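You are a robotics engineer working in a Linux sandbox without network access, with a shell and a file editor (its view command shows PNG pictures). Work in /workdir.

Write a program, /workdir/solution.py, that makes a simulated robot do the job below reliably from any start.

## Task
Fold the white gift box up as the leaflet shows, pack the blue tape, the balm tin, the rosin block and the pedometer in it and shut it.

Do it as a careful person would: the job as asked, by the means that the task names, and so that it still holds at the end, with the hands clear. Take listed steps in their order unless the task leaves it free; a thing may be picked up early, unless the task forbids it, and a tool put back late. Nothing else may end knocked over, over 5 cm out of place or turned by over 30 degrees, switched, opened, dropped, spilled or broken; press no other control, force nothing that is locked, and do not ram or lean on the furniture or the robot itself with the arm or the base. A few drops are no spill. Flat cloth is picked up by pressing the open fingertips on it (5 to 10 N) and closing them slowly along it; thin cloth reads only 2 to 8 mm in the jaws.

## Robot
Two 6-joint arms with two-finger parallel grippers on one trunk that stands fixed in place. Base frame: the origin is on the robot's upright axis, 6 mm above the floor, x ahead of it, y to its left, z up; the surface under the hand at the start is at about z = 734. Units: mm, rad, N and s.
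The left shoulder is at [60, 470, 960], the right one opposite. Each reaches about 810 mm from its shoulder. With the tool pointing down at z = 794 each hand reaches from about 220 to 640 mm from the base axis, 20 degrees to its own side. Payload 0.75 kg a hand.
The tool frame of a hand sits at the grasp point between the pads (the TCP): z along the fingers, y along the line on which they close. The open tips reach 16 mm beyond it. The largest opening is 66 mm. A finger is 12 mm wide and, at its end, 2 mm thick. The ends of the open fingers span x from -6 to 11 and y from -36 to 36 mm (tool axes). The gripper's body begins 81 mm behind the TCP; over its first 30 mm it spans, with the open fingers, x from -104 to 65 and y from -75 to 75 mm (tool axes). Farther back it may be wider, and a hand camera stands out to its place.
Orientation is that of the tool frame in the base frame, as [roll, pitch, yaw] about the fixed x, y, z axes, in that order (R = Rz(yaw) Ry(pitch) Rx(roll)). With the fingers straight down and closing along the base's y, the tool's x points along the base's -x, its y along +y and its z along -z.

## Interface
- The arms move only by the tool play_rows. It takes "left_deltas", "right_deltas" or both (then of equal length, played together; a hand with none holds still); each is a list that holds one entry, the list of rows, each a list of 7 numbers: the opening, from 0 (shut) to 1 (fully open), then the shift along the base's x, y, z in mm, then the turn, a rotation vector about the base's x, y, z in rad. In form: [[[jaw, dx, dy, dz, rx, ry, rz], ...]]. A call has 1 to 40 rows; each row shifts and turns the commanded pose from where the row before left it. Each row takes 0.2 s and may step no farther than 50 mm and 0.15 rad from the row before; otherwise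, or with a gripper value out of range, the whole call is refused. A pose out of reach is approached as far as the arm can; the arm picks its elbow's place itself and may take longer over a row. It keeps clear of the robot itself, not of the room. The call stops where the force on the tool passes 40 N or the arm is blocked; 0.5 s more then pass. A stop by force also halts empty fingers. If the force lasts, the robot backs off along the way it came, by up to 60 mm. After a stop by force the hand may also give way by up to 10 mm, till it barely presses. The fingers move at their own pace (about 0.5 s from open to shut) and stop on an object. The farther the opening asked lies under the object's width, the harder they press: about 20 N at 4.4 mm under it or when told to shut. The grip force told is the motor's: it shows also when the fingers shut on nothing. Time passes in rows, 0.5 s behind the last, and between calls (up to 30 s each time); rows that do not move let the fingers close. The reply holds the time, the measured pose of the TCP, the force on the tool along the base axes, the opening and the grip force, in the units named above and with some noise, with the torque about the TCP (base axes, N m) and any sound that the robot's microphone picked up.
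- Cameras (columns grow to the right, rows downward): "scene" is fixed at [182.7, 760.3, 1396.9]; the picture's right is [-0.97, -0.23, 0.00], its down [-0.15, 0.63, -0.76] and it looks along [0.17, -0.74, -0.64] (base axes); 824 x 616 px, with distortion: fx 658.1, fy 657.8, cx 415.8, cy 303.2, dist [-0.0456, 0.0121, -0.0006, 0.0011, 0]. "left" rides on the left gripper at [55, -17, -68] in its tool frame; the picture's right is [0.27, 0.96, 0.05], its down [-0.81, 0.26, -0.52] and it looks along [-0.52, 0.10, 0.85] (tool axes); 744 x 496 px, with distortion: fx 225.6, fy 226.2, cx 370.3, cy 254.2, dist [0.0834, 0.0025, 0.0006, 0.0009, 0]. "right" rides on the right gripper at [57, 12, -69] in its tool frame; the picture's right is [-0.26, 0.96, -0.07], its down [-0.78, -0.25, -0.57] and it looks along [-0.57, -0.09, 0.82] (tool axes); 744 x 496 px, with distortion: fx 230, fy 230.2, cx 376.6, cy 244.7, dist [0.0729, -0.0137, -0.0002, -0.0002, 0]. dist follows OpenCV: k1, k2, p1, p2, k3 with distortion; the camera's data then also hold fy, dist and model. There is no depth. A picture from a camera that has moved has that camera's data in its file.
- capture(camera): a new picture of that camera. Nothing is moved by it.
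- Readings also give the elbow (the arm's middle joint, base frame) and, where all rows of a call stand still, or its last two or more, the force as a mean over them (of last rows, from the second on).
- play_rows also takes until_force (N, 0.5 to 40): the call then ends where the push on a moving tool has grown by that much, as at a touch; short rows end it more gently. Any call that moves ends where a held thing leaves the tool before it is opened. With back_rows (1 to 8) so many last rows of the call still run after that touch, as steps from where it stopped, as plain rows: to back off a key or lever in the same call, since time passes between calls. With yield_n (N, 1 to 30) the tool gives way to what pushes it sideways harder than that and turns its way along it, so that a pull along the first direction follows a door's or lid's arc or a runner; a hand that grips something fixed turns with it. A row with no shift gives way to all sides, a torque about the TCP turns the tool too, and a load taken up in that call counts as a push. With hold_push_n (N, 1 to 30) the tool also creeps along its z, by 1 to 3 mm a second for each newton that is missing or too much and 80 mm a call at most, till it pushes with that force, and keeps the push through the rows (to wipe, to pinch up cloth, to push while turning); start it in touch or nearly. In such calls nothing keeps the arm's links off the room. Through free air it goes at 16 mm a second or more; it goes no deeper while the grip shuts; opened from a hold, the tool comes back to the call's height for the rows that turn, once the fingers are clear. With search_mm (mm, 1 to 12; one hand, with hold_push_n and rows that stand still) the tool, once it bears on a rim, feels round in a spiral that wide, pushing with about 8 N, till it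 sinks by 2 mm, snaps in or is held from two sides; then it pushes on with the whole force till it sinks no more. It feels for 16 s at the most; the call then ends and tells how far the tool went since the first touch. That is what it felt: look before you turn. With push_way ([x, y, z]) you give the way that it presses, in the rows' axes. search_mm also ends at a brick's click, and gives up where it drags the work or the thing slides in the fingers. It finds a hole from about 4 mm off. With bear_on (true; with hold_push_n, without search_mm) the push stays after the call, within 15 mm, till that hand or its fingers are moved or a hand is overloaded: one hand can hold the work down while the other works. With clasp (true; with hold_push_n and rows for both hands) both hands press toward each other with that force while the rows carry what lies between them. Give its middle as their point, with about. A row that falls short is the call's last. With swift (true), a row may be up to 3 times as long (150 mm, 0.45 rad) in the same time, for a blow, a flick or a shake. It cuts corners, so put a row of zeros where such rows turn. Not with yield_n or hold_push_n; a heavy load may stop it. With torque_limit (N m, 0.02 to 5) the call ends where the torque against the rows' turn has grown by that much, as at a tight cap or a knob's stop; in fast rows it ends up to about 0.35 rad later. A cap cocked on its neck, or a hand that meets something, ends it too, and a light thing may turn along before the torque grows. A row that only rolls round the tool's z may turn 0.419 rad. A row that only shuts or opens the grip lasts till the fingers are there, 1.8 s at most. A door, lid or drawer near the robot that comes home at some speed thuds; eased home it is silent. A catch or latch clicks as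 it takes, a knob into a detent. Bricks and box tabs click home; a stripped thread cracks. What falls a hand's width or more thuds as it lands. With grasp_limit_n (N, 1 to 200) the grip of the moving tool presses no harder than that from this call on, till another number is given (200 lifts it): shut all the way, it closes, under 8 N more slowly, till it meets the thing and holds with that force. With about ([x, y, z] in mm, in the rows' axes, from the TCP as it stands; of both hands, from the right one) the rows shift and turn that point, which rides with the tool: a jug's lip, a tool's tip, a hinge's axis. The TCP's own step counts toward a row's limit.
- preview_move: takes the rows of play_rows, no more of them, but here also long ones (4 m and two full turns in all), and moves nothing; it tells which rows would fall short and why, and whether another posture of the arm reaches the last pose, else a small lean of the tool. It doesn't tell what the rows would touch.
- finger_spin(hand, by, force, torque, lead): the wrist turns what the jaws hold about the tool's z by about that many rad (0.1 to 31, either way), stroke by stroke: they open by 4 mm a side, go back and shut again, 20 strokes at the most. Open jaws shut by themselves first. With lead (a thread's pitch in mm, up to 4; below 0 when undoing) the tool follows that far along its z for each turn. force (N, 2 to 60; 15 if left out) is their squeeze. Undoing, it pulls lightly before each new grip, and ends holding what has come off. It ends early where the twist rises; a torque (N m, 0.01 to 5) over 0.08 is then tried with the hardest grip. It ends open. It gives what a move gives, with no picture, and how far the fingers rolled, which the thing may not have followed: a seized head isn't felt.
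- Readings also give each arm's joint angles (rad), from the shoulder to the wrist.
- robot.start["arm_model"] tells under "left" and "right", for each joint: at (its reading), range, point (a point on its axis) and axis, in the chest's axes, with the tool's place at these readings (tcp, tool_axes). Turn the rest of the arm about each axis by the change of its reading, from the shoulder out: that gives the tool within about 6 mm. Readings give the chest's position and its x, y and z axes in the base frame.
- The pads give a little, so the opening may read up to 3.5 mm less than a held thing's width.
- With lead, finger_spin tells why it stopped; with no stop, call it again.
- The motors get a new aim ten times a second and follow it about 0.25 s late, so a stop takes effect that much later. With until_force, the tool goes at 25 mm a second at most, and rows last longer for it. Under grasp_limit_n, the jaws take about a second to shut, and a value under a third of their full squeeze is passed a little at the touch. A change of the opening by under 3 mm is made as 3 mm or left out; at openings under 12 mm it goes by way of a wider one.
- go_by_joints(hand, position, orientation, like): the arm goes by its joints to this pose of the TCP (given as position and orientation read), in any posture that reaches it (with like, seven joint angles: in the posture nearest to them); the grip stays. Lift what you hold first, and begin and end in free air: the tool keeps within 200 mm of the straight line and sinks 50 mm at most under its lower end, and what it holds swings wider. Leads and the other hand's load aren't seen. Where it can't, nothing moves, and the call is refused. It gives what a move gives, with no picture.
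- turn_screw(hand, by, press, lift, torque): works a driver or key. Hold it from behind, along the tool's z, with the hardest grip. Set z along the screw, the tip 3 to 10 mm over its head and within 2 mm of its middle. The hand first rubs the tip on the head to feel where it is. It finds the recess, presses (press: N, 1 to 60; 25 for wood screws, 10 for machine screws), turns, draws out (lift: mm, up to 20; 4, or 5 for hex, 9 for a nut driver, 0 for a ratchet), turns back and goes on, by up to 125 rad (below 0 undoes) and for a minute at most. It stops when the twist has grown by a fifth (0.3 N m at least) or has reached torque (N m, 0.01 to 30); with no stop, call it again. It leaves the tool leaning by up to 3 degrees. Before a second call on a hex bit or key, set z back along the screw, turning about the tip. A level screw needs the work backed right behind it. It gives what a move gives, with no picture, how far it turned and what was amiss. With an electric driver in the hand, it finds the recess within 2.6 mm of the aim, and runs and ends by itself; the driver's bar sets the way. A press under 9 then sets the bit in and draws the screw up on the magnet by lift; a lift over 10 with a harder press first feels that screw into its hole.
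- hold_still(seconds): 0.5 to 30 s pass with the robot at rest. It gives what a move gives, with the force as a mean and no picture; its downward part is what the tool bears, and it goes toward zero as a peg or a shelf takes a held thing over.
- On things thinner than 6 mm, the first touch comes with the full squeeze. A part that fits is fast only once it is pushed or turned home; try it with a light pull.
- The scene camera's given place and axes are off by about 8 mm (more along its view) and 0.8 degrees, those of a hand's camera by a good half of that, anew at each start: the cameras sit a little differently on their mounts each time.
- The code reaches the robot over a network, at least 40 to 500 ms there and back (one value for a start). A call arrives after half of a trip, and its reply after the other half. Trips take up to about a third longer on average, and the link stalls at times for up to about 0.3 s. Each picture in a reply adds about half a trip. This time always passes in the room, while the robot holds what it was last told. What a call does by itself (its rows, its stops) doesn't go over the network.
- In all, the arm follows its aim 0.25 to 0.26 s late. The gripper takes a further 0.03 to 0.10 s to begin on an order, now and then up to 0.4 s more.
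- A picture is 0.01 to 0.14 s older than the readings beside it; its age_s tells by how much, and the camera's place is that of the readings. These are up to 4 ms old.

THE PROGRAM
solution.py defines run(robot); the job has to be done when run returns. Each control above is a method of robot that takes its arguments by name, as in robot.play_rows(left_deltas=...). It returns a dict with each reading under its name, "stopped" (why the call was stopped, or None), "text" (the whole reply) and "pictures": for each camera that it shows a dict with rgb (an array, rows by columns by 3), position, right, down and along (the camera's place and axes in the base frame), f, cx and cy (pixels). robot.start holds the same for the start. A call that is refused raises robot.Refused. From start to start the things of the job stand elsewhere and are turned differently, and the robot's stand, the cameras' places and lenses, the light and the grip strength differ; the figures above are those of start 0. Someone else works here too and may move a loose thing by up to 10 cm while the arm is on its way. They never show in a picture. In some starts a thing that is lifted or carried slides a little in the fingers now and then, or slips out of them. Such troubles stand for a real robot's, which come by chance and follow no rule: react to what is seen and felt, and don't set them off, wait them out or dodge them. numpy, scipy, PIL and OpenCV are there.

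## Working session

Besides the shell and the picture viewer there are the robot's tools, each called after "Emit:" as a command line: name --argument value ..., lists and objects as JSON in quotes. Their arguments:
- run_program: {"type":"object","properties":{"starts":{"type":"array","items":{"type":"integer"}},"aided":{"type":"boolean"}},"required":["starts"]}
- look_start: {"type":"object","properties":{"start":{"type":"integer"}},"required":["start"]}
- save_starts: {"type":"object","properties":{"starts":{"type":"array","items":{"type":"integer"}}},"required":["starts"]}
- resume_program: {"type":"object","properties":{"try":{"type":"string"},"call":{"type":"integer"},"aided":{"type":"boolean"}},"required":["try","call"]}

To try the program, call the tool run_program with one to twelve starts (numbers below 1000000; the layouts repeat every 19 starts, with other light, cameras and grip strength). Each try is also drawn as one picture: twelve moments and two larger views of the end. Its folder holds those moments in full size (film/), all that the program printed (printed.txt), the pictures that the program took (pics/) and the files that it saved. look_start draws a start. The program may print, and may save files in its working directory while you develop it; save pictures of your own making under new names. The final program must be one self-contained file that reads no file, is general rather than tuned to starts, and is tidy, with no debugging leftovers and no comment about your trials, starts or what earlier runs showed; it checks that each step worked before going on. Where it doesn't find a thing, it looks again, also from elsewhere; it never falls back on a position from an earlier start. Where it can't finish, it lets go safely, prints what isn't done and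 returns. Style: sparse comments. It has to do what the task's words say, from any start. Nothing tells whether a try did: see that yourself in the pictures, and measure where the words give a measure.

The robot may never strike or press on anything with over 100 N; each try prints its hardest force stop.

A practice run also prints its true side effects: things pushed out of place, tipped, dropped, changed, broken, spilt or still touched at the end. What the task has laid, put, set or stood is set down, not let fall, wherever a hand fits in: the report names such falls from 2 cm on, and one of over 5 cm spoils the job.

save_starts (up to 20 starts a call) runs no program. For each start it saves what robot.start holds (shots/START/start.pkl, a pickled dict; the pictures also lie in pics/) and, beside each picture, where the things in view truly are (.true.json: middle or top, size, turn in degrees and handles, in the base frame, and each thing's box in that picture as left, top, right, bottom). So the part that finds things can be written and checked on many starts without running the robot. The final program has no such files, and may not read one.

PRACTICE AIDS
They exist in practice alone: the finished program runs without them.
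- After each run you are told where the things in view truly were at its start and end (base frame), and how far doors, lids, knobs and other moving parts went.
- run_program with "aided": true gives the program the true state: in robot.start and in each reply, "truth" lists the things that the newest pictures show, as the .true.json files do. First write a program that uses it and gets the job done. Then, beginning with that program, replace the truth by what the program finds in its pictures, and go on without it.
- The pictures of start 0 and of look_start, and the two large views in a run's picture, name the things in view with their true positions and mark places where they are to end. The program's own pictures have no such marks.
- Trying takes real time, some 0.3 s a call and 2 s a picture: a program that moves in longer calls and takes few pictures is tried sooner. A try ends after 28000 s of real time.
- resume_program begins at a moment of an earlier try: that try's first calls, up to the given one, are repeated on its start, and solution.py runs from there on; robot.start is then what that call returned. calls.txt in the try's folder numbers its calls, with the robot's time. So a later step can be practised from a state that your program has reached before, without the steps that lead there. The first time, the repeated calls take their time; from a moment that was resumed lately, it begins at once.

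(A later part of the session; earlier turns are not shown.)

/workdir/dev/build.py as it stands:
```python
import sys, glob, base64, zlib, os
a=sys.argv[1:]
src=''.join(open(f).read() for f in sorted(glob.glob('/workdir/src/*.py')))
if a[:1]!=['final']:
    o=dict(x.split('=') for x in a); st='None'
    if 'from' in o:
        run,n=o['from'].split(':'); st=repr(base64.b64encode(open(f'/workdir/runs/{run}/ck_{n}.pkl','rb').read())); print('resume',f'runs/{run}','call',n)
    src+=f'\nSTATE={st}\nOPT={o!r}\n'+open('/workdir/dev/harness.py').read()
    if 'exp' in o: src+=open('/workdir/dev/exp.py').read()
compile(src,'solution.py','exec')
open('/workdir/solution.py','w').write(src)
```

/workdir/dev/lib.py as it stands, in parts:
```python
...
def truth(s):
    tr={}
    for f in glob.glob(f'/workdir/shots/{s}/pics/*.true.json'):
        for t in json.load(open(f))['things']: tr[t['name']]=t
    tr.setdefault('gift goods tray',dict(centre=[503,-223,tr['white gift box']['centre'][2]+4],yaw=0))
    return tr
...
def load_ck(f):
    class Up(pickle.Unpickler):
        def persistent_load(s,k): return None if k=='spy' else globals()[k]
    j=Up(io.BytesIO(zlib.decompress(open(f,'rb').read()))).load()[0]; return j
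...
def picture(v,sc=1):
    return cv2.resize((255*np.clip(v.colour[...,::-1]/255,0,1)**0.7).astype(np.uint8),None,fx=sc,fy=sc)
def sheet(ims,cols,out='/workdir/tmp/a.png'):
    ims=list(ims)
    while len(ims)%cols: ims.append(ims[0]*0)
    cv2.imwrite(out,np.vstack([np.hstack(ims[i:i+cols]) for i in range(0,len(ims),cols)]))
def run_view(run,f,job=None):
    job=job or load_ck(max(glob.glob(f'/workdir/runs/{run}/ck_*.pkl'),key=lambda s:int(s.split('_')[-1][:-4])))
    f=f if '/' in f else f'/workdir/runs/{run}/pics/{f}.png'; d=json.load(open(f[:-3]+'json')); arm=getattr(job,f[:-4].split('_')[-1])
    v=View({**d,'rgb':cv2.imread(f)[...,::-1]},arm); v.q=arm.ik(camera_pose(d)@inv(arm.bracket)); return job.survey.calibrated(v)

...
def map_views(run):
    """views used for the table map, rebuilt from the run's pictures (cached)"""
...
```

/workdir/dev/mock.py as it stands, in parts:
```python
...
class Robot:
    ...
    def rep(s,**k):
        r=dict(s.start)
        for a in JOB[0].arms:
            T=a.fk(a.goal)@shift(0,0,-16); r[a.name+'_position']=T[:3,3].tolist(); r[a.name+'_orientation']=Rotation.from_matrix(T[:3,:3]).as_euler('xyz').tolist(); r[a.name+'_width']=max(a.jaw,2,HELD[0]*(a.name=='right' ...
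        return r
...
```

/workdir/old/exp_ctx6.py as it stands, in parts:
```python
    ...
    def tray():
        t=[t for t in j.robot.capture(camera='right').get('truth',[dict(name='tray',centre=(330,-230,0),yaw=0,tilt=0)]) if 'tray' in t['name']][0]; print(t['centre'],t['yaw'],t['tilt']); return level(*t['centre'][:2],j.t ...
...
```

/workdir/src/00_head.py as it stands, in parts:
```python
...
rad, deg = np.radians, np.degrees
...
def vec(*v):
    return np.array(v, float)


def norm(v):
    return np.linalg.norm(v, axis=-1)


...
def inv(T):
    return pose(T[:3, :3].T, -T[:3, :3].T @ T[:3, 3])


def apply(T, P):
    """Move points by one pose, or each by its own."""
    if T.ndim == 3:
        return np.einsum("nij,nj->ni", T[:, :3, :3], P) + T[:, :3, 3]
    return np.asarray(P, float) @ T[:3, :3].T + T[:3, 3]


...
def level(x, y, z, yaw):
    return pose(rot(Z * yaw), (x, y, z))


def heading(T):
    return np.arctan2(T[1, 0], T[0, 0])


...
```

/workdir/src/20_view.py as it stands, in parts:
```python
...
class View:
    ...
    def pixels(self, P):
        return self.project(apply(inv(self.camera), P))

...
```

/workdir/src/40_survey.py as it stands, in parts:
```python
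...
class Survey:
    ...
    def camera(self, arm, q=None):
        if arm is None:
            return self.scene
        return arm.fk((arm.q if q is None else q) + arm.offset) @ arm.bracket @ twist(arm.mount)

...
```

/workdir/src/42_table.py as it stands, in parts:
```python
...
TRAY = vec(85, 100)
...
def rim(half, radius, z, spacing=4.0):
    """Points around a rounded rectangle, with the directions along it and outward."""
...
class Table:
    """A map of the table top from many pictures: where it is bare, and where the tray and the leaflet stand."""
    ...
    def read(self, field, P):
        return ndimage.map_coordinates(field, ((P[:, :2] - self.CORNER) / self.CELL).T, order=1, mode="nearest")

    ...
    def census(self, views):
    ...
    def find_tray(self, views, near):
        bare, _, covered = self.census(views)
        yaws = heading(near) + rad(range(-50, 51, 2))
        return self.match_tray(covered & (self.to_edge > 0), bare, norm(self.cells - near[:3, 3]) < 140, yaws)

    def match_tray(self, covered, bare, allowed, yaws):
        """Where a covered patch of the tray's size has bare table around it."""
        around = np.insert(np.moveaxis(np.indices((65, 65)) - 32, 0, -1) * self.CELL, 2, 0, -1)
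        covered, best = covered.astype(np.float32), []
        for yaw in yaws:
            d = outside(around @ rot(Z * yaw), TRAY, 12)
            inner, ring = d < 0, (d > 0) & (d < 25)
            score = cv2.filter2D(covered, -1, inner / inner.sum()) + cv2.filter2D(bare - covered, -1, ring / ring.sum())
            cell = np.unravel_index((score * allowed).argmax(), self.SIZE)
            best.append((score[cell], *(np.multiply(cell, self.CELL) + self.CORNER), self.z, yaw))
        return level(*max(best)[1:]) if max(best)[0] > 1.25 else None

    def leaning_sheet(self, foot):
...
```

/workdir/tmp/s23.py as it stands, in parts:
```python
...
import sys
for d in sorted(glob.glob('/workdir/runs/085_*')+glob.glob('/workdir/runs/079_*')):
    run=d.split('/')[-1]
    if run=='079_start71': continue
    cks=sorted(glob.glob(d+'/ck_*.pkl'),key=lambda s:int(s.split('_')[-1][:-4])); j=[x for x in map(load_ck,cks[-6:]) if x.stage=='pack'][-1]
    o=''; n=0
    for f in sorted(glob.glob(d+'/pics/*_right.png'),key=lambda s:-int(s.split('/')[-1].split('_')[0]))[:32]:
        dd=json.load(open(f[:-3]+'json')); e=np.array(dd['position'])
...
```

```bash
cd /workdir && cat src/60_folds.py
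```

```text
# ---------------------------------------------------------------- folding

WALL = 48.1


def edge(r, angle):
    """Where the outer face of a folded panel is at r from its crease, as x and z of the crease's frame."""
    return (rot(Y * rad(angle)) @ (-r, 0, -CARD / 2))[::2]


def pad(C, x, z, jaw, out, spin, tilt, along=0):
    """The outer finger's tip at a point of a crease's frame, leaning out and tilted along the crease."""
    p = vec(x, along, z)
    return C @ turn(p, Y, -out) @ turn(p, X, -tilt) @ tool(p + X * jaw / 2, spin), abs(jaw)


def onward(start, angles):
    return [start] + [angle for angle in angles if angle > start + 4]


def sign(name):
    return 1 if "right" in name else -1


class Folder(Observer):
    """The strokes that fold the card. Each gives options for the working hand and for the one that holds the box.

    A crease springs back to about 0.6 of the angle it was bent to, so panels are bent far past their place."""

    attempt = 0

    def holds(self, arm, spots, goals=(), **later):
        def path(spot, spin, lean):
            stops = [standing(arm, apply(T, (*spot, CARD / 2)), spin, lean) for T in (self.box.place, *goals)]
            return [above(stops[0], 60), *stops]

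        card = np.vstack([self.box.balls(), self.box.folded(**later).balls()])
        return options(arm, path, spots, SPINS, LEANS, cost=lambda spot, spin, lean: (spin / 900) ** 2,
                       avoid=card[card[:, 2] > self.ground + 25], upright=0.5)

    def hover(self, option):
        other = self.other(option.arm)
        if not other.busy and clearance(option.balls, self.body(other)) < 35:
            self.park(other)
        self.goto(option.arm, *option.path()[0])
        option.arm.busy = True

    def hold(self, option, force):
        arm = option.arm
        self.hover(option)
        if not self.other(arm).busy:
            self.glance(self.other(arm))
        stop = option.path()[1]
        self.near(arm, stop[0], 10)
        self.work(arm, stop, (*stop, -Z * force))

    def stroke(self, option, holder=None):
        arm = option.arm
        if holder:
            self.hold(holder, 19)
        self.hover(option)
        self.glance(arm)
        self.perform(option)
        if self.other(arm).busy:
            self.leave(self.other(arm))

    def perform(self, option, path=None):
        """Play an option's path. Where that fails, the hand goes back the way it came."""
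        arm, path = option.arm, path or option.path()
        try:
            self.near(arm, path[1][0], 8)
            for acts, part in groupby(path[1:], callable):
                for act in part if acts else [partial(self.work, arm, *part, step=option.step)]:
                    act()
        except Failed:
            stops = [stop[:2] for stop in path if not callable(stop)]
            reached = np.argmin([np.dot(gap(arm.at, T), (1, 50)) + i / 2 for i, (T, _) in enumerate(stops)])
            self.work(arm, *stops[:max(reached, 1)][::-1], step=6)
            raise
        self.release(arm)

    def drag(self, goal):
        """Slide the open card by pressing on it with both hands, or with one where the other does not reach."""
        spots = [(0, -160), (-40, -110), (40, -110)] if self.box.angles["front"] < 4 else [(0, -30), (0, 0)]
        try:
            pair = self.choose(self.holds(self.left, [(0, 160), (0, 220), (0, 280)], goals=[goal]),
                               self.holds(self.right, spots, goals=[goal]), limit=2)
        except Failed:
            pair = self.choose([o for arm in self.arms for o in self.holds(arm, [(0, -50), (0, -20)], goals=[goal])])
            self.park(self.other(pair[0].arm))
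        paths, count = {}, int(max(gap(o.stops[1][0], o.stops[2][0])[0] for o in pair) / 5) + 2
        for option in pair:
            self.hold(option, 9)
            _, (A, _), (B, _) = option.path()
            way = unit(B[:3, 3] - A[:3, 3])
            B, force = shift(*way * 7) @ B, way * 4 - Z * 9
            paths[option.arm] = option.arm.line([(blend(A, B, t), 0, force) for t in np.linspace(0, 1, count)], 8)
        self.play(paths, False)
        for arm in paths:
            self.work(arm, arm.target)
            self.leave(arm)
        self.box.place = goal

    def pinches(self, arm, grips, motion, jaw, **traits):
        """Options that pinch an upright edge and slide the thing it belongs to."""
        def path(grip, spin, lean):
            T = grip @ pose(rot(Y * rad(lean)) @ rot(Z * rad(spin)))
            return [above((T, jaw), 50), (T, jaw), partial(self.grip, arm, 0), (T, 0), (motion @ T, 0),
                    partial(self.grip, arm, jaw), above((motion @ T, jaw), 55)]

        return options(arm, path, grips, (0, 180), (0, -20, 20), step=6, **traits)

    def carry(self, goal):
        """Slide the box by its double front wall, or by its near side where that is out of reach."""
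        def by(grip, cost):
            return [option for arm in self.arms[::-1] for option in self.pinches(
                arm, [self.box.place @ grip], goal @ inv(self.box.place), 36, cost=lambda *_: cost)]

        self.stroke(*self.choose(by(tool((0, -83, 28)), 0) + by(tool((-81.5, -20, 28), 90), 1)))
        self.box.place = goal

    def start_side(self, arm, name):
        """Pin a flat side and lift the rest of the blank by its far edge."""
        other = "left side" if name == "right side" else "right side"
        flat = other == "right side"

        def path(spin, tilt):
            C = self.box.crease(name) @ pose(rot(Z * np.pi))
            x, z = edge(WALL, self.box.angles[other]) + (-163, CARD / 2)
            inward, start = C[:3, 0], deg(np.arctan2(z, -x))
            below = z if flat else 0.8 * z
            down = pad(C, x - 4, z - below - CARD / 2 * flat, OPEN, 6, spin, tilt)
            arc = [pad(C, *edge(np.hypot(x, z), start + t) - (0, below), 58, 6, spin, tilt)[0]
                   for t in (0, 1, 3, 6, 10, 15, 20, 26, 34, 41, 30, 20)]
            off = shift(*inward * -8) @ arc[-1], OPEN
            return [above(down, 60), down, (*down, -Z * 4 * flat),
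                    partial(self.work, arm, (arc[0], 30, inward * 5 - Z * 3 * flat), step=30,
                            grasp_limit_n=5 + 3 * self.attempt),
                    partial(self.grip, arm, 30), *[(T, 30, inward * 5 + Z * 2) for T in arc[1:]],
                    partial(self.work, arm, off, grasp_limit_n=200), above(off, 40)]

        tilts = (0, -15, 15, -25, 25) if self.box.angles[other] > 8 else (0,)
        return options(arm, path, (90, -90), tilts, step=3, upright=2), self.holds(self.other(arm), [(sign(name) * 89, 0)])

    def side_options(self, arm, name, path):
        spots = product((0, -20 * sign(name)), (-20 * sign(name), -40 * sign(name)))
        return options(arm, path, (90, -90), (0, -15, -30, -40), (0, -25), step=3), self.holds(self.other(arm), spots)

    def fold_side(self, arm, name):
        def path(*posture):
            C, start = self.box.crease(name), self.box.angles[name]

            def at(t, off=0):
                if t > 90:
                    return pad(C, *edge(WALL - 10, t), 50, 0, *posture)
                (x, z), out = edge(WALL, t), np.interp(t, (60, 90), (12, 0))
                below = min(z + 1 + 6 * np.sin(rad(posture[1])), 10)
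                return pad(C, x + below * np.tan(rad(out)) - off, z - below, 50, out, *posture)

            fold = [(*at(t), C[:3, 0] * 6 * max(np.sin(rad(t)), t < 90) + Z * 3.6 * np.cos(rad(t)))
                    for t in onward(start, (25, 35, 45, 60, 75, 90, 105, 120, 135, 145, 152, 160))]
            return [above(at(start, 6), 60), at(start, 6), *fold, partial(self.dwell, 10),
                    *map(at, (140, 120, 100, 80, 70)), above(at(70), 45)]

        return self.side_options(arm, name, path)

    def straighten_side(self, arm, name):
        def path(*posture):
            C = self.box.crease(name)
            start, end = (pad(C, edge(WALL, t)[0], 34, 40, 0, *posture) for t in (self.box.angles[name] - 15, 96))
            return [above(start, 40), start, (*end, C[:3, 0] * (3 + 2 * self.attempt)), partial(self.dwell, 5),
                    start, above(start, 40)]

        return self.side_options(arm, name, path)

    def fold_ear(self, arm, name):
        s, f = sign(name), -1 if "front" in name else 1

        def path(spin, tilt, early):
            def at(t):
                cos, sin = np.cos(rad(t)), np.sin(rad(t))
                p = s * (82.5 + 1.5 * cos - 48 * sin), f * (83 + 48 * cos + 7 * sin), 11
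                lean = s * np.interp(t, (80, 145), (4, -15)), f * tilt * np.interp(t, (-10, 60), (early, 1))
                return self.box.place @ tool(p, spin, lean) @ shift(0, 18 * s * np.sign(spin), 0), 36

            fold = [at(t) for t in onward(self.box.angles[name] - 18, (-10, 0, *range(15, 136, 15), 145))]
            return [above(fold[0], 55), *fold, partial(self.dwell, 5), *map(at, (120, 95, 70, 60)), above(at(60), 60)]

        return (options(arm, path, (90, -90), (17, 25, 35), (0, 1), upright=0,
                        cost=lambda spin, tilt, early: ((tilt - 25) / 30) ** 2),
                self.holds(self.other(arm), [(0, 0), (0, -f * 20), (0, -f * 40)]))

    def on_side(self, grip, spin, lean, tipped=0, jaw=0):
        """The fingers at a point of a side wall, with the box tipped over its front crease."""
        return self.box.place @ tool(apply(turn(crease("front")[:3, 3], X, tipped), grip), spin, (0, lean)), jaw

    def start_front(self, arm, name):
        """Pin the flat front wall, and tip the box up over that crease by one of its sides."""
        def path(grip, spin, lean):
            def at(part, jaw=0):
                return self.on_side(grip, spin, np.interp(part, (0, 1), lean), part * (45 + 5 * self.attempt), jaw)

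            return [above(at(0, 30), 50), at(0, 30), partial(self.pinch, arm),
                    *[(*at(part), Z * 2) for part in (0.1, 0.25, 0.5, 0.75, 1)], partial(self.dwell, 3),
                    at(0.75), at(0.55), partial(self.leave, self.other(arm), 70),
                    at(0.25), at(0), partial(self.grip, arm, 30), above(at(0, 30), 50)]

        return (options(arm, path, [(82.5, 20, 25), (82.5, 50, 25)], (90, -90), product((20, 0), (-15, 0)), step=6,
                        upright=0, cost=lambda grip, spin, lean: (35 - np.ptp(lean)) / 100),
                self.holds(self.other(arm), [(0, -103)]))

    def roll_front(self, arm, name):
        """Raise the front wall, bend it over between the fingers, and squeeze until its tabs click."""
        def path(*posture):
            C, start = self.box.crease("front"), self.box.angles["front"] - 8
            inward = C[:3, 0]

            def at(x, z, out, jaw):
                return pad(C, x, z, -jaw, out, *posture)

            def rock():
                clicks = self.clicks
                for i, out in enumerate((-5, 4, -5, 3, -6, 3, -6, 2, -7, 2, -8, 2, -8)):
                    if self.clicks < clicks + 2:
                        force = -inward * min(5.5 + 1.5 * i, 8) - Z * 4
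                        self.work(arm, (*at(3.5, (inv(C) @ arm.at)[2, 3], out, 0), force))

            if self.box.angles["top"] < 30:
                under = at(*edge(112, start), 45, 0)
                come = above(under, 60), under
                up = [at(*edge(88, t), 45, 0) for t in onward(start, (40, 55, 70, 90))]
                over = (15, 85, 42, 46, 2), (33, 72, 38, 58, 4), (39, 54, 27, 56, 5), (38, 38, 14, 50, 6), (33, 24, 6, 41, 6)
            else:
                up = [pad(C, *edge(38, t), OPEN, 38, *posture) for t in onward(start - 5, (40, 55, 70, 90))]
                come = (up[0][0] @ shift(0, 0, -65), OPEN), up[0]
                over = (39, 56, 30, 46, 4), (38, 38, 14, 41, 6), (33, 24, 6, 36, 6)
            over += (28, 14, 0, 31, 4), (26, 6, -5, 31, 2)
            return [*come, *[(*stop, inward * 3) for stop in up], *[(*at(*stop), inward * 3 - Z * n) for *stop, n in over],
                    partial(self.grip, arm, 0, grasp_limit_n=150), rock, at(3.5, 9, 0, 0),
                    partial(self.grip, arm, 30, grasp_limit_n=200), (at(3.5, 77, 0, 0)[0], 30)]

        return (options(arm, path, (90, -90), (0, -12, 12, -24, 24), upright=1.4),
                self.holds(self.other(arm), [(0, 0), (0, 30), (0, 60)]))

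    def raise_lid(self, arm, name):
        """Tip the box forward by a side so that the other hand gets under the lid, then hold it while the lid goes up."""
        def lift(out, *posture):
            C, top = self.box.crease("back"), 120 + 8 * self.attempt

            def at(t, r=228):
                lid = self.box.folded(back=min(t, 90), lid=max(t - 90, 0)).frame("lid")
                return pad(C, *apply(inv(C) @ lid, (0, 86.6 + r, -2.5))[::2], 0, out, *posture)

            return [above(at(3, 270), 60), at(3, 270), *map(at, np.linspace(3.5, top, 10)),
                    partial(self.dwell, 10), *map(at, (105, 90, 75, 60, 45)), at(45, 275), above(at(45, 275), 60)]

        def tip(y, spin, lean, tipped=tuple, flat=tuple):
            def at(t, jaw=0):
                return self.on_side((-81.5, y, 14), spin, lean - t, t, jaw)

            other = self.other(arm)
            return [above(at(0, 30), 55), at(0, 30), partial(self.pinch, other), *map(at, (8, 16, 24 + 4 * self.attempt)),
                    tipped, at(12), (*at(0), -Z * 7), flat, at(0), partial(self.grip, other, 30), above(at(0, 30), 55)]

        return (options(self.other(arm), tip, (-20, 0), (90, -90), (-5, -15, -25), step=6, upright=0.5,
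                        avoid=self.box.folded(back=90, lid=30).balls(["lid", "left wing", "flap"])),
                options(arm, lift, (35, 45), (90, -90), (0, -15, 15), step=8))

    def tip_and_lift(self, tip, lift):
        self.hover(lift)
        self.hover(tip)
        self.glance(tip.arm)
        stops = lift.path()
        self.perform(tip, tip.path(partial(self.move, lift.arm, *stops[1:3]), partial(self.perform, lift, stops[1:])))

    def bend(self, arm, name):
        """Pinch a wing or the flap and turn it about its crease, with the fingers slanted along the crease."""
        flap = name == "flap"
        top = 121 if flap else 153 + 4 * self.attempt

        def path(spin, slant):
            back = self.box.angles["back"]

            def at(t, jaw=0, out=0):
                box = self.box.folded(back=np.interp(t, (0.6 * top, top), (back, 16)) if flap else back)
                T = pose(np.c_[-X, Z, Y], (-26, 0 if flap else -34 * sign(name), 0))
                T = T @ pose(rot(Y * rad(-slant)) @ rot(Z * rad(spin))) @ shift(0, 0, -out)
                return box.crease(name) @ turn(vec(0, 0, 0), Y, t) @ T, jaw

            start = self.box.angles[name]
            return [at(start, 36, 55), at(start, 36), partial(self.pinch, arm), *map(at, np.linspace(start, top, 11)),
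                    partial(self.pinch, arm), partial(self.dwell, 7), *map(at, np.linspace(top, 0.62 * top, 4)),
                    partial(self.grip, arm, 20), at(0.62 * top, 20, 55)]

        slants = (90, 75, 105, 60, 120) if flap else [90 - sign(name) * s for s in (62, 57)]
        return (options(arm, path, (0, 180), slants, step=3, upright=0),
                self.holds(self.other(arm), [(0, 0), (0, -30)]))

    def pinch(self, arm):
        self.grip(arm, 0)
        if arm.width < 0.8:
            raise Failed("the fingers shut on nothing")

    def on_lid(self, back, lid, r, spin, tilt, off=0):
        lean = np.interp(back + lid, (40, 90, 150, 180), (70, 50, 25, 10))
        off += CARD / 2 + 6 * abs(np.sin(rad(180 - back - lid - lean)))
        p = apply(Box(np.eye(4)).folded(back=back, lid=lid).frame("lid"), (0, 134.4 + r, -off))
        return self.box.place @ tool(p, spin, (tilt, lean)), 0

    def astride_lid(self, lid, spin, tilt, lean=35):
        """One finger on the lid, and the other behind the back wall, where it keeps the box from sliding."""
        p = (inv(self.box.place) @ self.on_lid(90, lid, 45, spin, tilt)[0])[:3, 3]
        jaw = (86 - p[1]) / np.cos(rad(35))
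        return self.box.place @ tool(p, spin, (tilt, lean)) @ shift(0, jaw / 2 * np.cos(rad(spin)), 0), jaw

    def at_front(self, y, z, spin, tilt, lean):
        return self.box.place @ tool((0, y, z), spin, (tilt, -lean)), 0

    def on_flap(self, lid, flap, *posture):
        p = apply(Box(np.eye(4)).folded(back=90, lid=lid, flap=flap).frame("flap"), (0, 322.5, -CARD))
        return self.at_front(*p[1:], *posture)

    def closings(self):
        def lower(*posture):
            back, lid = self.box.angles["back"], self.box.angles["lid"]
            way = [(back + 10, lid, 150), (60, 15, 130), (75, 20, 90), (85, 25, 50), (90, 35, 45), (90, 50, 45)]
            way = way * int(lid < 30) + [(90, 64, 45)]
            return [*[self.on_lid(back, lid, way[0][2], *posture, off) for off in (50, 25)],
                    *[(*self.on_lid(*stop, *posture), -Z * 4 * (stop[1] > 30)) for stop in way],
                    *[(*self.astride_lid(64, *posture, lean), -Z * 4) for lean in (14, 24, 35)]]

        def tuck(*posture):
            wait = self.at_front(-99, 42, *posture)
            return [above(wait, 40), wait, self.at_front(-89.5, 42, *posture), self.at_front(-108, 42, *posture),
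                    self.at_front(-108, 116, *posture), self.on_flap(64, 35, *posture), self.on_flap(79, 104, *posture)]

        def tilted(spin, tilt, lean=48):
            return (tilt / 60) ** 2 + abs(lean - 48) / 25

        return (options(self.left, lower, (0, 180), (0, -15, 15, -30), cost=tilted, upright=0),
                options(self.right, tuck, (0, 180), (0, -15, 15, -30), (40, 48, 56), cost=tilted, upright=0))

    def close_lid(self, lower, tuck):
        """The left hand pushes the lid down while the right one stops the box, then tucks the flap in."""
        def press(lid, *force):
            return *self.astride_lid(lid, *lower.path.args), -vec(0, *force)

        def push(lid, flap):
            return *self.on_flap(lid, flap, *tuck.path.args), vec(0, 6, -1) * (flap > 80)

        left, right = self.arms
        self.hover(tuck)
        self.glance(right)
        stops = tuck.path()
        self.near(right, stops[1][0])
        self.work(right, stops[2])
        self.hover(lower)
        self.work(left, *lower.path()[1:], step=5)
        tips = apply(inv(self.box.place) @ left.at, np.outer((-0.5, 0.5), Y * left.width))
        _, y, z = tips[tips[:, 1].argmin()] - (0, 86.6, WALL)
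        lid = deg(np.arctan2(-y, z)) + 2
        self.work(right, *stops[3:5], push(lid, 30), step=8)
        self.work(right, *[push(lid, flap) for flap in (55, 73, 92, 114)])
        for lid in np.linspace(lid, 79, 4)[1:]:
            self.play({left: left.line([press(lid, 3, 4)], 1), right: right.line([push(lid, 114)], 3)}, False)
        self.work(right, self.at_front(-100, 72, *tuck.path.args))
        self.work(left, press(90, 0, 13))
        self.dwell(15)
        self.leave(right, 40)
        self.leave(left, 80)
```

```bash
cd /workdir && grep -v "see (" runs/087_start81/log.txt | grep -v False | grep -v " r(" | cut -c1-110 | head -70; grep "see (" runs/087_start81/log.txt | cut -c1-30; python3 dev/build.py final; awk '{ if (length($0)>120) n++ } END {print n, NR}' solution.py; awk 'length($0)>120 {print FNR": "length($0)}' solution.py | tr '\n' ' '
```

```text
#711 ######## pack
#713     rosin block 1 538,-176,-1 h0 541,-174,746,-1,0
#713     balm tin 1 589,-261,0 h0 593,-258,746,-33,0
#715     rosin block 1 535,-177,-0 h0 541,-174,746,-1,0
#715     balm tin 1 587,-260,0 h0 593,-258,746,-33,0
#715     blue tape 1 512,-285,-0 h0 518,-283,746,89,0
#715     pedometer 1 467,-227,-76 h0 472,-225,745,-77,0
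#722     rosin block 1 537,-177,-1 h0 541,-174,746,-1,0
#722     balm tin 1 588,-261,0 h0 593,-258,746,-33,0
#722 ===== transfers cost 0.18 | r j1 0.16 room 49 [270,35,180]
#724     rosin block 2 537,-176,-1 h0 541,-174,746,-1,0
#740     rosin block 1 401,66,-68 h0 401,67,745,-70,0
#747     balm tin 1 589,-261,0 h0 593,-258,746,-33,0
#747 ===== transfers cost 0.03 | r j1 0.23 room 58 [80,-15,0]
#749     balm tin 2 588,-262,0 h0 593,-258,746,-33,0
#764     balm tin 1 333,45,-0 h0 335,46,745,-93,0
#773     blue tape 1 511,-284,-0 h0 518,-283,746,89,0
#773     pedometer 1 466,-226,-76 h0 472,-225,745,-77,0
#773 ===== transfers cost 0.12 | r j1 0.19 room 78 [40,-15,0]
#775     blue tape 2 513,-286,-0 h0 518,-283,746,89,0
#787     blue tape 1 423,4,0 h0 425,6,745,69,0
#796     pedometer 1 467,-227,-76 h0 472,-225,745,-77,0
#796 ===== transfers cost 0.50 | r j1 0.25 room 98 [90,0,0]
#798     pedometer 2 467,-226,-77 h0 472,-225,745,-77,0
#810     pedometer 1 356,-23,-71 h0 359,-21,744,-70,0
#810 ######## return_tray
#815 >> [377,202,20 c0.4]
#815 0s
#815 ===== pinches cost 1.10 | l j1 0.22 room 47 [180,0]
#818   glance (376,22,20) Ls=90 Rs=89 Lf=90 Rf=88 Lb=84 Rb=89 F=90 T=79 I=100 B=23 lid=10 Lw=90 Rw=88 flap=71 
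#819         l(-84,-21,35.7)e(-2,0,-0)w36F(0,2,1)7
#820         l(-84,-21,35.4)e(-1,-0,-1)w36F(0,1,1)23
#821         l(-83,-21,28.4)e(0,-0,0)w36F(-1,0,0)5
#822         l(-82,-21,28.1)e(0,0,0)w2F(-0,0,0)7
#823         l(-21,146,28.8)e(0,-3,1)w2F(0,-0,-2)16
#824         l(-21,150,27.2)e(-0,1,-2)w36F(0,-0,2)12
#825         l(-20,148,83.2)e(1,-0,0)w36F(-1,-1,-0)10
#834 tray 555,-210,24 535,-223,737,42
#834 ===== pinches cost 0.00 | r j1 0.17 room 72 [180,0]
#850 tray 360,-80,42 362,-81,737,42
#850 ===== pinches cost 0.00 | r j1 0.45 room 46 [0,0]
#860 tray 415,-35,34 404,-41,737,42
#860 ######## shut
#865 ===== closings cost 0.30 | l j2 0.18 room 13 [0,15] | r j1 0.11 room 52 [0,-15,48] | apart 113
#867   glance (377,200,20) Ls=90 Rs=89 Lf=88 Rf=90 Lb=83 Rb=89 F=90 T=79 I=100 B=24 lid=10 Lw=91 Rw=87 flap=71
#886         l(-1,64,116.7)e(1,0,2)w53F(-1,-2,-3)10
#893 >> DONE
#720 see (376,23,20) Ls=90 Rs=
#745 see (376,23,20) Ls=90 Rs=
#769 see (376,24,20) Ls=90 Rs=
#792 see (376,22,20) Ls=90 Rs=
#815 see (376,22,20) Ls=90 Rs=
#832 see (377,200,20) Ls=90 Rs
#865 see (377,200,20) Ls=90 Rs
#891 see (377,200,19) Ls=90 Rs
22 2022
646: 121 715: 122 902: 125 919: 123 940: 127 948: 122 961: 122 971: 123 1271: 121 1297: 128 1323: 123 1491: 123 1580: 125 1586: 123 1594: 122 1610: 122 1730: 122 1731: 125 1844: 123 1848: 130 1859: 124 1940: 125 
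```

```bash
cd /workdir && cat dev/lib.py | head -70; ls runs/087_start81 runs/087_start81/pics | tr '\n' ' '
```

```text
import glob, pickle, numpy as np
exec(''.join(open(f).read() for f in sorted(glob.glob('/workdir/src/*.py'))))
np.set_printoptions(precision=1,suppress=True,linewidth=200)
def start(s): return pickle.load(open(f'/workdir/shots/{s}/start.pkl','rb'))
import json
def truth(s):
    tr={}
    for f in glob.glob(f'/workdir/shots/{s}/pics/*.true.json'):
        for t in json.load(open(f))['things']: tr[t['name']]=t
    tr.setdefault('gift goods tray',dict(centre=[503,-223,tr['white gift box']['centre'][2]+4],yaw=0))
    return tr
def views(run):
    d=pickle.load(open(f'/workdir/runs/{run}/views.pkl','rb')); o=[]
    for v in d['views']:
        w=View.__new__(View); w.__dict__.update(v); w.rgb=cv2.imdecode(v['rgb'],1).astype(np.float32); w.red=w.rgb[...,0]; o.append(w)
    return d['box'],o
def calibrated(run):
    B,vs=views(run); col={}
    for v in vs:
        a,b=(v.at(v.rgb,apply(B,BLANK[0]+BLANK[2]*o)) for o in (-8,12)); lit=(a[:,0]>1.15*b[:,0])&(b[:,1]>70)
        col.setdefault(v.name,[]).extend(zip(a[lit],b[lit]))
    for v in vs: p=np.array(col[v.name]); v.calibrate(v.camera,*np.median(p/p[...,1:2],0))
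    return B,vs
def drawmap(t,extra=()):
    im=np.zeros((*t.SIZE,3),np.uint8); im[t.to_edge>0]=(90,160,90); im[t.to_things<0]=(220,220,220)
    px=lambda P:np.int32((P[:,:2]-t.CORNER)/t.CELL)[:,::-1].copy()
    if t.tray is not None: cv2.polylines(im,[px(apply(t.tray,rim(TRAY,12,0)[0]))],True,(0,255,255))
    for P in extra: cv2.polylines(im,[px(P)],True,(0,0,255))
    return im[::-1,::-1]
OUT=np.insert(np.array(HALF_OUTLINE),2,0,1); OUT=np.vstack([OUT,OUT[::-1]*(-1,1,1)])
import io, zlib, os
def load_ck(f):
    class Up(pickle.Unpickler):
        def persistent_load(s,k): return None if k=='spy' else globals()[k]
    j=Up(io.BytesIO(zlib.decompress(open(f,'rb').read()))).load()[0]; return j
def table_of(s):
    fs=[f for f in glob.glob('/workdir/runs/*/ck_[0-9]*.pkl') if int(f.split('start')[1].split('/')[0])%19==s%19]
    if fs: return load_ck(max(fs)).table
    if os.path.exists(f'/workdir/runs/060_start{s}'): B,vs=calibrated(f'060_start{s}'); return Table(vs,B)
    tr=truth(s); t=Table.__new__(Table); t.z=tr['white gift box']['centre'][2]-1.5; at=lambda n:level(*tr[n]['centre'][:2],t.z,rad(tr[n]['yaw']))
    t.cells=np.insert(np.moveaxis(np.indices(t.SIZE),0,-1)*t.CELL+t.CORNER,2,t.z,-1); t.tray=at('gift goods tray'); t.to_edge=np.full(t.SIZE,99.)
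    foot=outside(apply(inv(at('gift box leaflet')@shift(0,60,0)),t.cells),vec(215,132))<0 if 'gift box leaflet' in tr else outside(apply(inv(at('white gift box')@shift(362,100,0)),t.cells),vec(132,215))<0
    t.to_things=t.depth(~foot); t.leaflet=t.leaning_sheet(t.cells[foot]); return t
import functools
@functools.lru_cache(None)
def sums(run):
    f=f'/workdir/runs/{run}/sums.pkl'
    if not os.path.exists(f): pickle.dump({int(cv2.imread(p).sum()):p for p in glob.glob(f'/workdir/runs/{run}/pics/*.png')},open(f,'wb'))
    return pickle.load(open(f,'rb'))
def mkbox(d): return d and Box(d['place'],d['angles'])
def records(run):
    out=[]
    for r in pickle.load(open(f'/workdir/runs/{run}/data.pkl','rb')):
        r.update(run=run,prior=mkbox(r['prior']),true=mkbox(r['true']),est=mkbox(r['est']),kind=r['kind'].strip()); out.append(r)
    return out
def rviews(r):
    vs=[]
    for raw,cal in r['views']:
        f=sums(r['run'])[raw['rgb']]; v=View({**raw,'rgb':cv2.imread(f)[...,::-1]}); v.calibrate(*cal); v.file=f; vs.append(v)
    return vs
SHORT={'left side':'Ls','right side':'Rs','left front ear':'Lf','right front ear':'Rf','left back ear':'Lb','right back ear':'Rb','front':'F','top':'T','inner':'I','back':'B','lid':'lid','left wing':'Lw','right wing':'Rw','flap':'flap'}
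def show(b): return ' '.join(f'{s}={b.angles[n]:.0f}' for n,s in SHORT.items() if abs(b.angles[n])>1.5)
def wire(im,v,box,col,sc=1):
    for n in PANELS:
        o=np.insert(np.array(PANELS[n][3],float),2,0,1); P=np.vstack([np.linspace(a,b,8) for a,b in zip(o,np.roll(o,-1,0))])
        cv2.polylines(im,[np.int32((v.pixels(apply(box.frame(n),P))+.5)*sc*16-8)],True,col,1,cv2.LINE_AA,4)
def picture(v,sc=1):
    return cv2.resize((255*np.clip(v.colour[...,::-1]/255,0,1)**0.7).astype(np.uint8),None,fx=sc,fy=sc)
def sheet(ims,cols,out='/workdir/tmp/a.png'):
    ims=list(ims)
runs/087_start81: calls.txt ck_715.pkl ck_740.pkl ck_764.pkl ck_787.pkl ck_860.pkl ck_887.pkl data.pkl film film.png log.txt pics printed.txt solution.py  runs/087_start81/pics: 776_right.json 776_right.png 778_right.json 778_right.png 781_right.json 781_right.png 784_left.json 784_left.png 785_right.json 785_right.png 786_scene.json 786_scene.png 788_right.json 788_right.png 790_right.json 790_right.png 806_right.json 806_right.png 809_left.json 809_left.png 810_right.json 810_right.png 811_scene.json 811_scene.png 813_right.json 813_right.png 815_right.json 815_right.png 830_right.json 830_right.png 833_left.json 833_left.png 834_right.json 834_right.png 835_scene.json 835_scene.png 837_right.json 837_right.png 839_right.json 839_right.png 841_right.json 841_right.png 853_right.json 853_right.png 856_left.json 856_left.png 857_right.json 857_right.png 858_scene.json 858_scene.png 860_right.json 860_right.png 862_right.json 862_right.png 864_right.json 864_right.png 876_right.json 876_right.png 879_left.json 879_left.png 880_right.json 880_right.png 881_scene.json 881_scene.png 884_left.json 884_left.png 896_left.json 896_left.png 897_right.json 897_right.png 898_scene.json 898_scene.png 900_right.json 900_right.png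 914_right.json 914_right.png 916_right.json 916_right.png 926_right.json 926_right.png 929_left.json 929_left.png 930_right.json 930_right.png 931_scene.json 931_scene.png 933_right.json 933_right.png 956_left.json 956_left.png 957_right.json 957_right.png 
```

```bash
cd /workdir && sed -n 70,100p dev/lib.py; grep -h " tray " runs/0[78]*/log.txt | cut -c1-60 | awk '{split($3,a,","); split($4,b,","); d=a[3]-b[4]; while(d>90)d-=180; while(d<-90)d+=180; printf "(%d,%d,%d) ", a[1]-b[1], a[2]-b[2], d}'; cat > tmp/s24.py <<'E'
exec(open('/workdir/dev/lib.py').read())
run='087_start81'; j=load_ck(f'/workdir/runs/{run}/ck_787.pkl'); ims=[]; t=j.table
for n,tr in ((900,(535,-223,42)),(926,(404,-41,42))):
    v=run_view(run,f'/workdir/runs/{run}/pics/{n}_right.png',j); true=level(*tr[:2],t.z,rad(tr[2]))
    T=t.find_tray([v],true); print(T[:2,3],deg(heading(T)))
    im=picture(v)
    for A,c in ((T,(0,0,255)),(true,(255,0,0))): cv2.polylines(im,[np.int32(v.pixels(apply(A,rim(TRAY,12,0)[0])))],True,c)
    bare,_,cov=t.census([v]); m=np.zeros((*t.SIZE,3),np.uint8); m[bare]=(90,160,90); m[cov&(t.to_edge>0)]=220
    px=lambda P:np.int32((P[:,:2]-t.CORNER)/t.CELL)[:,::-1].copy()
    for A,c in ((T,(0,0,255)),(true,(255,0,0))): cv2.polylines(m,[px(apply(A,rim(TRAY,12,0)[0]))],True,c)
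    ims+=[im,cv2.resize(m[::-1,::-1][20:,60:285],(744,496),interpolation=0)]
sheet(ims,2)
E
python3 tmp/s24.py
```

```text
    ims=list(ims)
    while len(ims)%cols: ims.append(ims[0]*0)
    cv2.imwrite(out,np.vstack([np.hstack(ims[i:i+cols]) for i in range(0,len(ims),cols)]))
def run_view(run,f,job=None):
    job=job or load_ck(max(glob.glob(f'/workdir/runs/{run}/ck_*.pkl'),key=lambda s:int(s.split('_')[-1][:-4])))
    f=f if '/' in f else f'/workdir/runs/{run}/pics/{f}.png'; d=json.load(open(f[:-3]+'json')); arm=getattr(job,f[:-4].split('_')[-1])
    v=View({**d,'rgb':cv2.imread(f)[...,::-1]},arm); v.q=arm.ik(camera_pose(d)@inv(arm.bracket)); return job.survey.calibrated(v)

_refine=Tracker.refine
def _r(t,*a):
    r=_refine(t,*a); t.q=tuple(map(int,r[1:])); return r
Tracker.refine=_r

def map_views(run):
    """views used for the table map, rebuilt from the run's pictures (cached)"""
    f=f'/workdir/runs/{run}/mapviews.pkl'
    if not os.path.exists(f):
        class R: start=start(int(run.split('start')[1])%19)
        R.start={**R.start,'pictures':{c:{**json.load(open(f'/workdir/runs/{run}/pics/000_{c}.json'))} for c in ('left','right','scene')}}
        j=Job(R); ck=load_ck(min(glob.glob(f'/workdir/runs/{run}/ck_*.pkl'),key=lambda s:int(s.split('_')[-1][:-4]))); vs=[]
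        for a,b in zip(j.arms,ck.arms): a.bracket=b.bracket; a.shoulder=b.shoulder
        for p in sorted(glob.glob(f'/workdir/runs/{run}/pics/*.png'))[3:26]:
            if len(vs)==17: break
            d=json.load(open(p[:-3]+'json')); arm=getattr(j,p[:-4].split('_')[-1],None)
            if arm: arm.q=arm.ik(camera_pose(d)@inv(arm.bracket))
            v=View({**d,'rgb':cv2.imread(p)[...,::-1]},arm); v.file=p
            if not j.box:
                j.picture=lambda *a:v
                with suppress(AttributeError): j.find_blank()
                continue
            elif len(vs)<13: j.sight_blank(v)
(0,-1,2) (0,-1,2) (-2,-4,3) (0,3,1) (12,5,0) (10,7,-2) (10,2,0) (6,7,3) (7,-1,1) (5,4,0) (0,0,0) (16,4,-3) (14,4,-2) (12,-1,0) (16,-1,0) (1,-7,-2) (6,-7,-3) (11,-21,-1) (5,-16,-1) (11,-21,0) (7,-1,1) (10,3,0) (0,0,0) (0,-1,4) (-1,-4,1) (-2,-5,2) (-3,-3,1) (12,5,0) (14,3,1) (14,3,1) (10,2,1) (6,-1,-5) (9,1,-4) (7,-3,3) (6,-4,-3) (17,-1,-3) (21,-1,-5) (21,-5,13) (0,-2,-2) (16,0,-5) (5,9,-2) (10,8,-8) (20,8,-18) (3,-2,-2) (10,5,-8) (16,4,-3) (10,3,-3) (12,-1,-2) (12,2,-1) (1,-2,2) (4,-6,2) (1,-3,0) (0,-4,0) (7,-1,-1) (10,0,-1) (5,0,-1) (5,1,-1) (-4,-7,-1) (20,13,-18) (-2,1,0) (11,6,-8) [ 555. -210.] 24.000000000000004
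[415. -35.] 34.00000000000001
```

View /workdir/tmp/a.png

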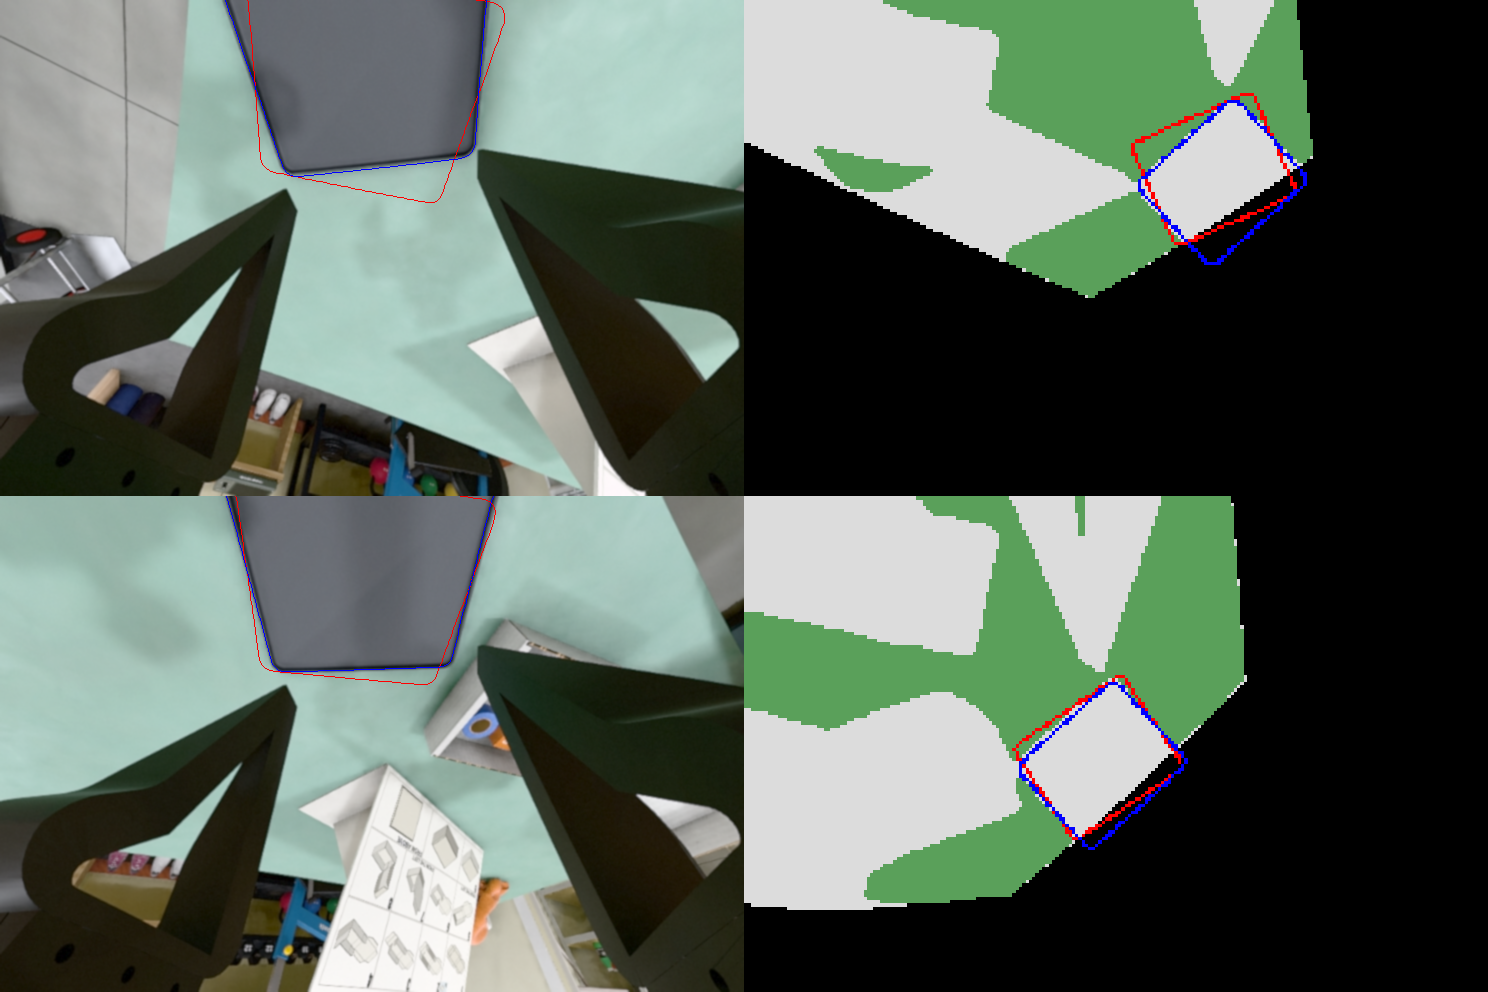

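```bash
cd /workdir && dev/p <<'E'
sub('src/42_table.py', '''        covered, best = covered.astype(np.float32), []
''', '''        within, beside, best = np.float32(covered - 3.0 * bare), np.float32(1.0 * bare - covered), []
''', '''            score = cv2.filter2D(covered, -1, inner / inner.sum()) + cv2.filter2D(bare - covered, -1, ring / ring.sum())
''', '''            score = cv2.filter2D(within, -1, inner / inner.sum()) + cv2.filter2D(beside, -1, ring / ring.sum())
''', '''        return level(*max(best)[1:]) if max(best)[0] > 1.25 else None
''', '''        return level(*max(best)[1:]) if max(best)[0] > 1.0 else None
''')
E
cat > tmp/s25.py <<'E'
import sys
src=open('/workdir/dev/lib.py').read().replace("open(f).read() for f in sorted","open(f).read().replace('        return level(*max(best)[1:]) if max(best)[0] > 1.0 else None','        self.sc=max(best)[0]; return level(*max(best)[1:])') for f in sorted")
exec(src)
for d in sorted(glob.glob('/workdir/runs/085_*')+glob.glob('/workdir/runs/079_*')+glob.glob('/workdir/runs/087_*')):
    run=d.split('/')[-1]
    if run=='079_start71': continue
    cks=sorted(glob.glob(d+'/ck_*.pkl'),key=lambda s:int(s.split('_')[-1][:-4])); j=[x for x in map(load_ck,cks[-6:]) if x.stage=='pack'][-1]
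    o=''; n=0
    for f in sorted(glob.glob(d+'/pics/*_right.png'),key=lambda s:-int(s.split('/')[-1].split('_')[0]))[:32]:
        dd=json.load(open(f[:-3]+'json')); e=np.array(dd['position'])
        if abs(norm(e-j.tray[:3,3])-290)>12: continue
        v=run_view(run,f,j); g=v.camera@inv(j.right.bracket)@j.right.gaze
        if norm(apply(inv(g),j.tray[:3,3])[:2])>40: continue
        T=j.table.find_tray([v],j.tray); n+=1
        o+=f' ({T[0,3]-j.tray[0,3]:.0f},{T[1,3]-j.tray[1,3]:.0f},{deg(heading(inv(j.tray)@T)):.0f}|{j.table.sc:.2f})'
        if n==4: break
    print(run,o)
E
python3 tmp/s24.py; python3 tmp/s25.py; sed -n 100,115p dev/lib.py; ls runs/*/mapviews.pkl | wc -l
```

```text
[ 535. -225.] 44.00000000000001
[410. -40.] 40.0
079_start57  (5,0,0|1.30) (5,0,0|1.28) (5,0,0|1.07) (5,0,0|1.11)
079_start60  (0,-5,0|1.35) (5,-5,0|1.37) (5,-5,0|1.34) (0,-5,0|1.30)
079_start62  (0,5,-0|1.60) (0,5,-0|1.63) (0,0,-0|1.61) (0,0,-0|1.55)
079_start63  (0,-5,0|1.58) (0,-5,0|1.61) (0,-5,0|1.60) (0,-5,0|1.59)
079_start64  (5,0,2|1.40) (0,5,4|1.41) (0,5,4|1.42) (5,0,4|1.38)
079_start66  (-5,5,0|1.39) (-5,5,0|1.40) (-5,0,0|1.41) (-5,5,0|1.41)
079_start67  (0,5,8|1.55) (5,5,2|1.57) (5,5,2|1.55) (5,0,2|1.56)
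079_start70  (10,-5,-2|1.54) (5,0,-2|1.50) (5,0,-2|1.27) (5,0,-2|1.33)
079_start72  (-15,-5,6|1.18) (-15,0,6|1.17) (-15,0,4|1.17) (-15,-5,6|1.08)
079_start74  (-5,0,0|1.67) (-5,0,0|1.66) (-5,0,0|1.67) (-5,0,0|1.66)
079_start75  (0,-5,-0|1.50) (0,-5,-0|1.50) (0,-5,-0|1.49) (0,-5,-0|1.50)
085_start77  (5,0,-4|1.35) (5,0,-4|1.33) (5,0,-4|1.35) (5,0,-4|1.35)
085_start78  (5,0,-4|1.36) (5,0,-2|1.36) (5,0,-4|1.36) (5,0,-4|1.35)
085_start80  (0,10,6|1.51) (5,5,0|1.43) (5,5,0|1.40) (5,5,0|1.39)
085_start81  (-10,-10,10|1.21) (-10,-10,10|1.21) (-10,-10,10|1.22) (-10,-10,10|1.21)
085_start84  (5,0,-2|1.47) (0,0,-2|1.47) (0,0,-2|1.37) (0,0,-2|1.33)
085_start86  (5,5,-0|1.37) (5,5,-0|1.37) (5,5,-0|1.38) (0,0,2|1.36)
085_start87  (10,5,-2|1.22) (10,5,-2|1.24) (5,-5,0|1.26) (5,-5,0|1.29)
085_start88  (0,-10,-6|1.49) (0,-10,-6|1.49) (0,-10,-6|1.50) (0,-10,-6|1.47)
085_start90  (5,-5,0|1.38) (5,-5,0|1.41) (5,-5,0|1.40) (5,-5,0|1.40)
085_start91  (-5,0,0|1.42) (-5,0,0|1.43) (-5,0,0|1.43) (-5,0,0|1.42)
085_start92  (-5,-5,0|1.46) (0,0,0|1.45) (-5,-5,0|1.45) (-5,-5,2|1.46)
085_start94  (10,40,16|1.27) (10,40,16|1.29) (5,35,16|1.32) (5,35,16|1.34)
087_start81  (-10,-10,10|1.21) (-10,-10,10|1.25) (-10,-10,10|1.23) (-10,-10,8|1.14)
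            elif len(vs)<13: j.sight_blank(v)
            if arm: vs.append(v)
        out=[]
        for v in vs:
            pairs=np.array(j.survey.colours[v.arm]); out.append((v.file,(j.survey.camera(v.arm,v.q),*np.median(pairs/pairs[...,1:2],axis=0))))
        pickle.dump((j.box.place,out),open(f,'wb'))
    B,out=pickle.load(open(f,'rb')); vs=[]
    for p,cal in out:
        v=View({**json.load(open(p[:-3]+'json')),'rgb':cv2.imread(p)[...,::-1]}); v.calibrate(*cal); v.file=p; vs.append(v)
    return B,vs
36
```

```bash
cd /workdir && cat > tmp/s26.py <<'E'
import sys
src=open('/workdir/dev/lib.py').read().replace("open(f).read() for f in sorted","open(f).read().replace('        return level(*max(best)[1:]) if max(best)[0] > 1.0 else None','        self.sc=max(best)[0]; return level(*max(best)[1:])') for f in sorted")
exec(src)
o=''
for f in sorted(glob.glob('/workdir/runs/*/mapviews.pkl')):
    run=f.split('/')[-2]; s=int(run.split('start')[1])
    try: B,vs=map_views(run)
    except Exception as e: continue
    t=Table(vs,B,vec(60,-470,960)); tr=truth(100+(s-100)%19)['gift goods tray']
    o+=f' {s}:({t.tray[0,3]-tr["centre"][0]:.0f},{t.tray[1,3]-tr["centre"][1]:.0f},{(deg(heading(t.tray))-tr["yaw"]+90)%180-90:.0f}|{t.sc:.2f})'
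print(o)
E
time python3 tmp/s26.py
```

```text
 20:(-3,-4,1|1.39) 22:(5,-1,1|1.79) 24:(0,-1,0|1.66) 25:(5,-1,3|1.42) 27:(2,2,2|1.34) 29:(12,-3,-1|1.27) 30:(5,-2,-2|1.78) 31:(-4,3,0|1.71) 32:(-1,0,1|1.24) 33:(1,-6,-1|1.69) 35:(1,-7,0|1.45) 37:(-4,-2,-1|1.73) 19:(-8,-8,2|1.09) 21:(-68,-12,-26|1.31) 22:(5,-1,-1|1.79) 23:(8,-1,1|1.20) 24:(0,-1,0|1.66) 25:(5,-1,3|1.39) 26:(-21,10,-89|1.10) 28:(7,5,2|1.59) 32:(-1,0,1|1.24) 33:(1,-6,-1|1.71) 34:(2,-1,-1|1.63) 36:(-1,5,4|1.69) 39:(2,-4,1|1.41) 40:(-68,-7,-24|1.49) 41:(5,-1,1|1.54) 42:(3,-1,1|1.36) 44:(5,-1,3|1.41) 46:(2,-3,2|1.28) 48:(-93,12,-1|1.51) 49:(0,-2,-4|1.43) 50:(-4,3,0|1.81) 53:(2,-1,1|1.78) 54:(1,-2,0|1.30) 56:(-4,-2,-1|1.74)
real	0m49.560s
user	0m46.233s
sys	0m0.651s
```

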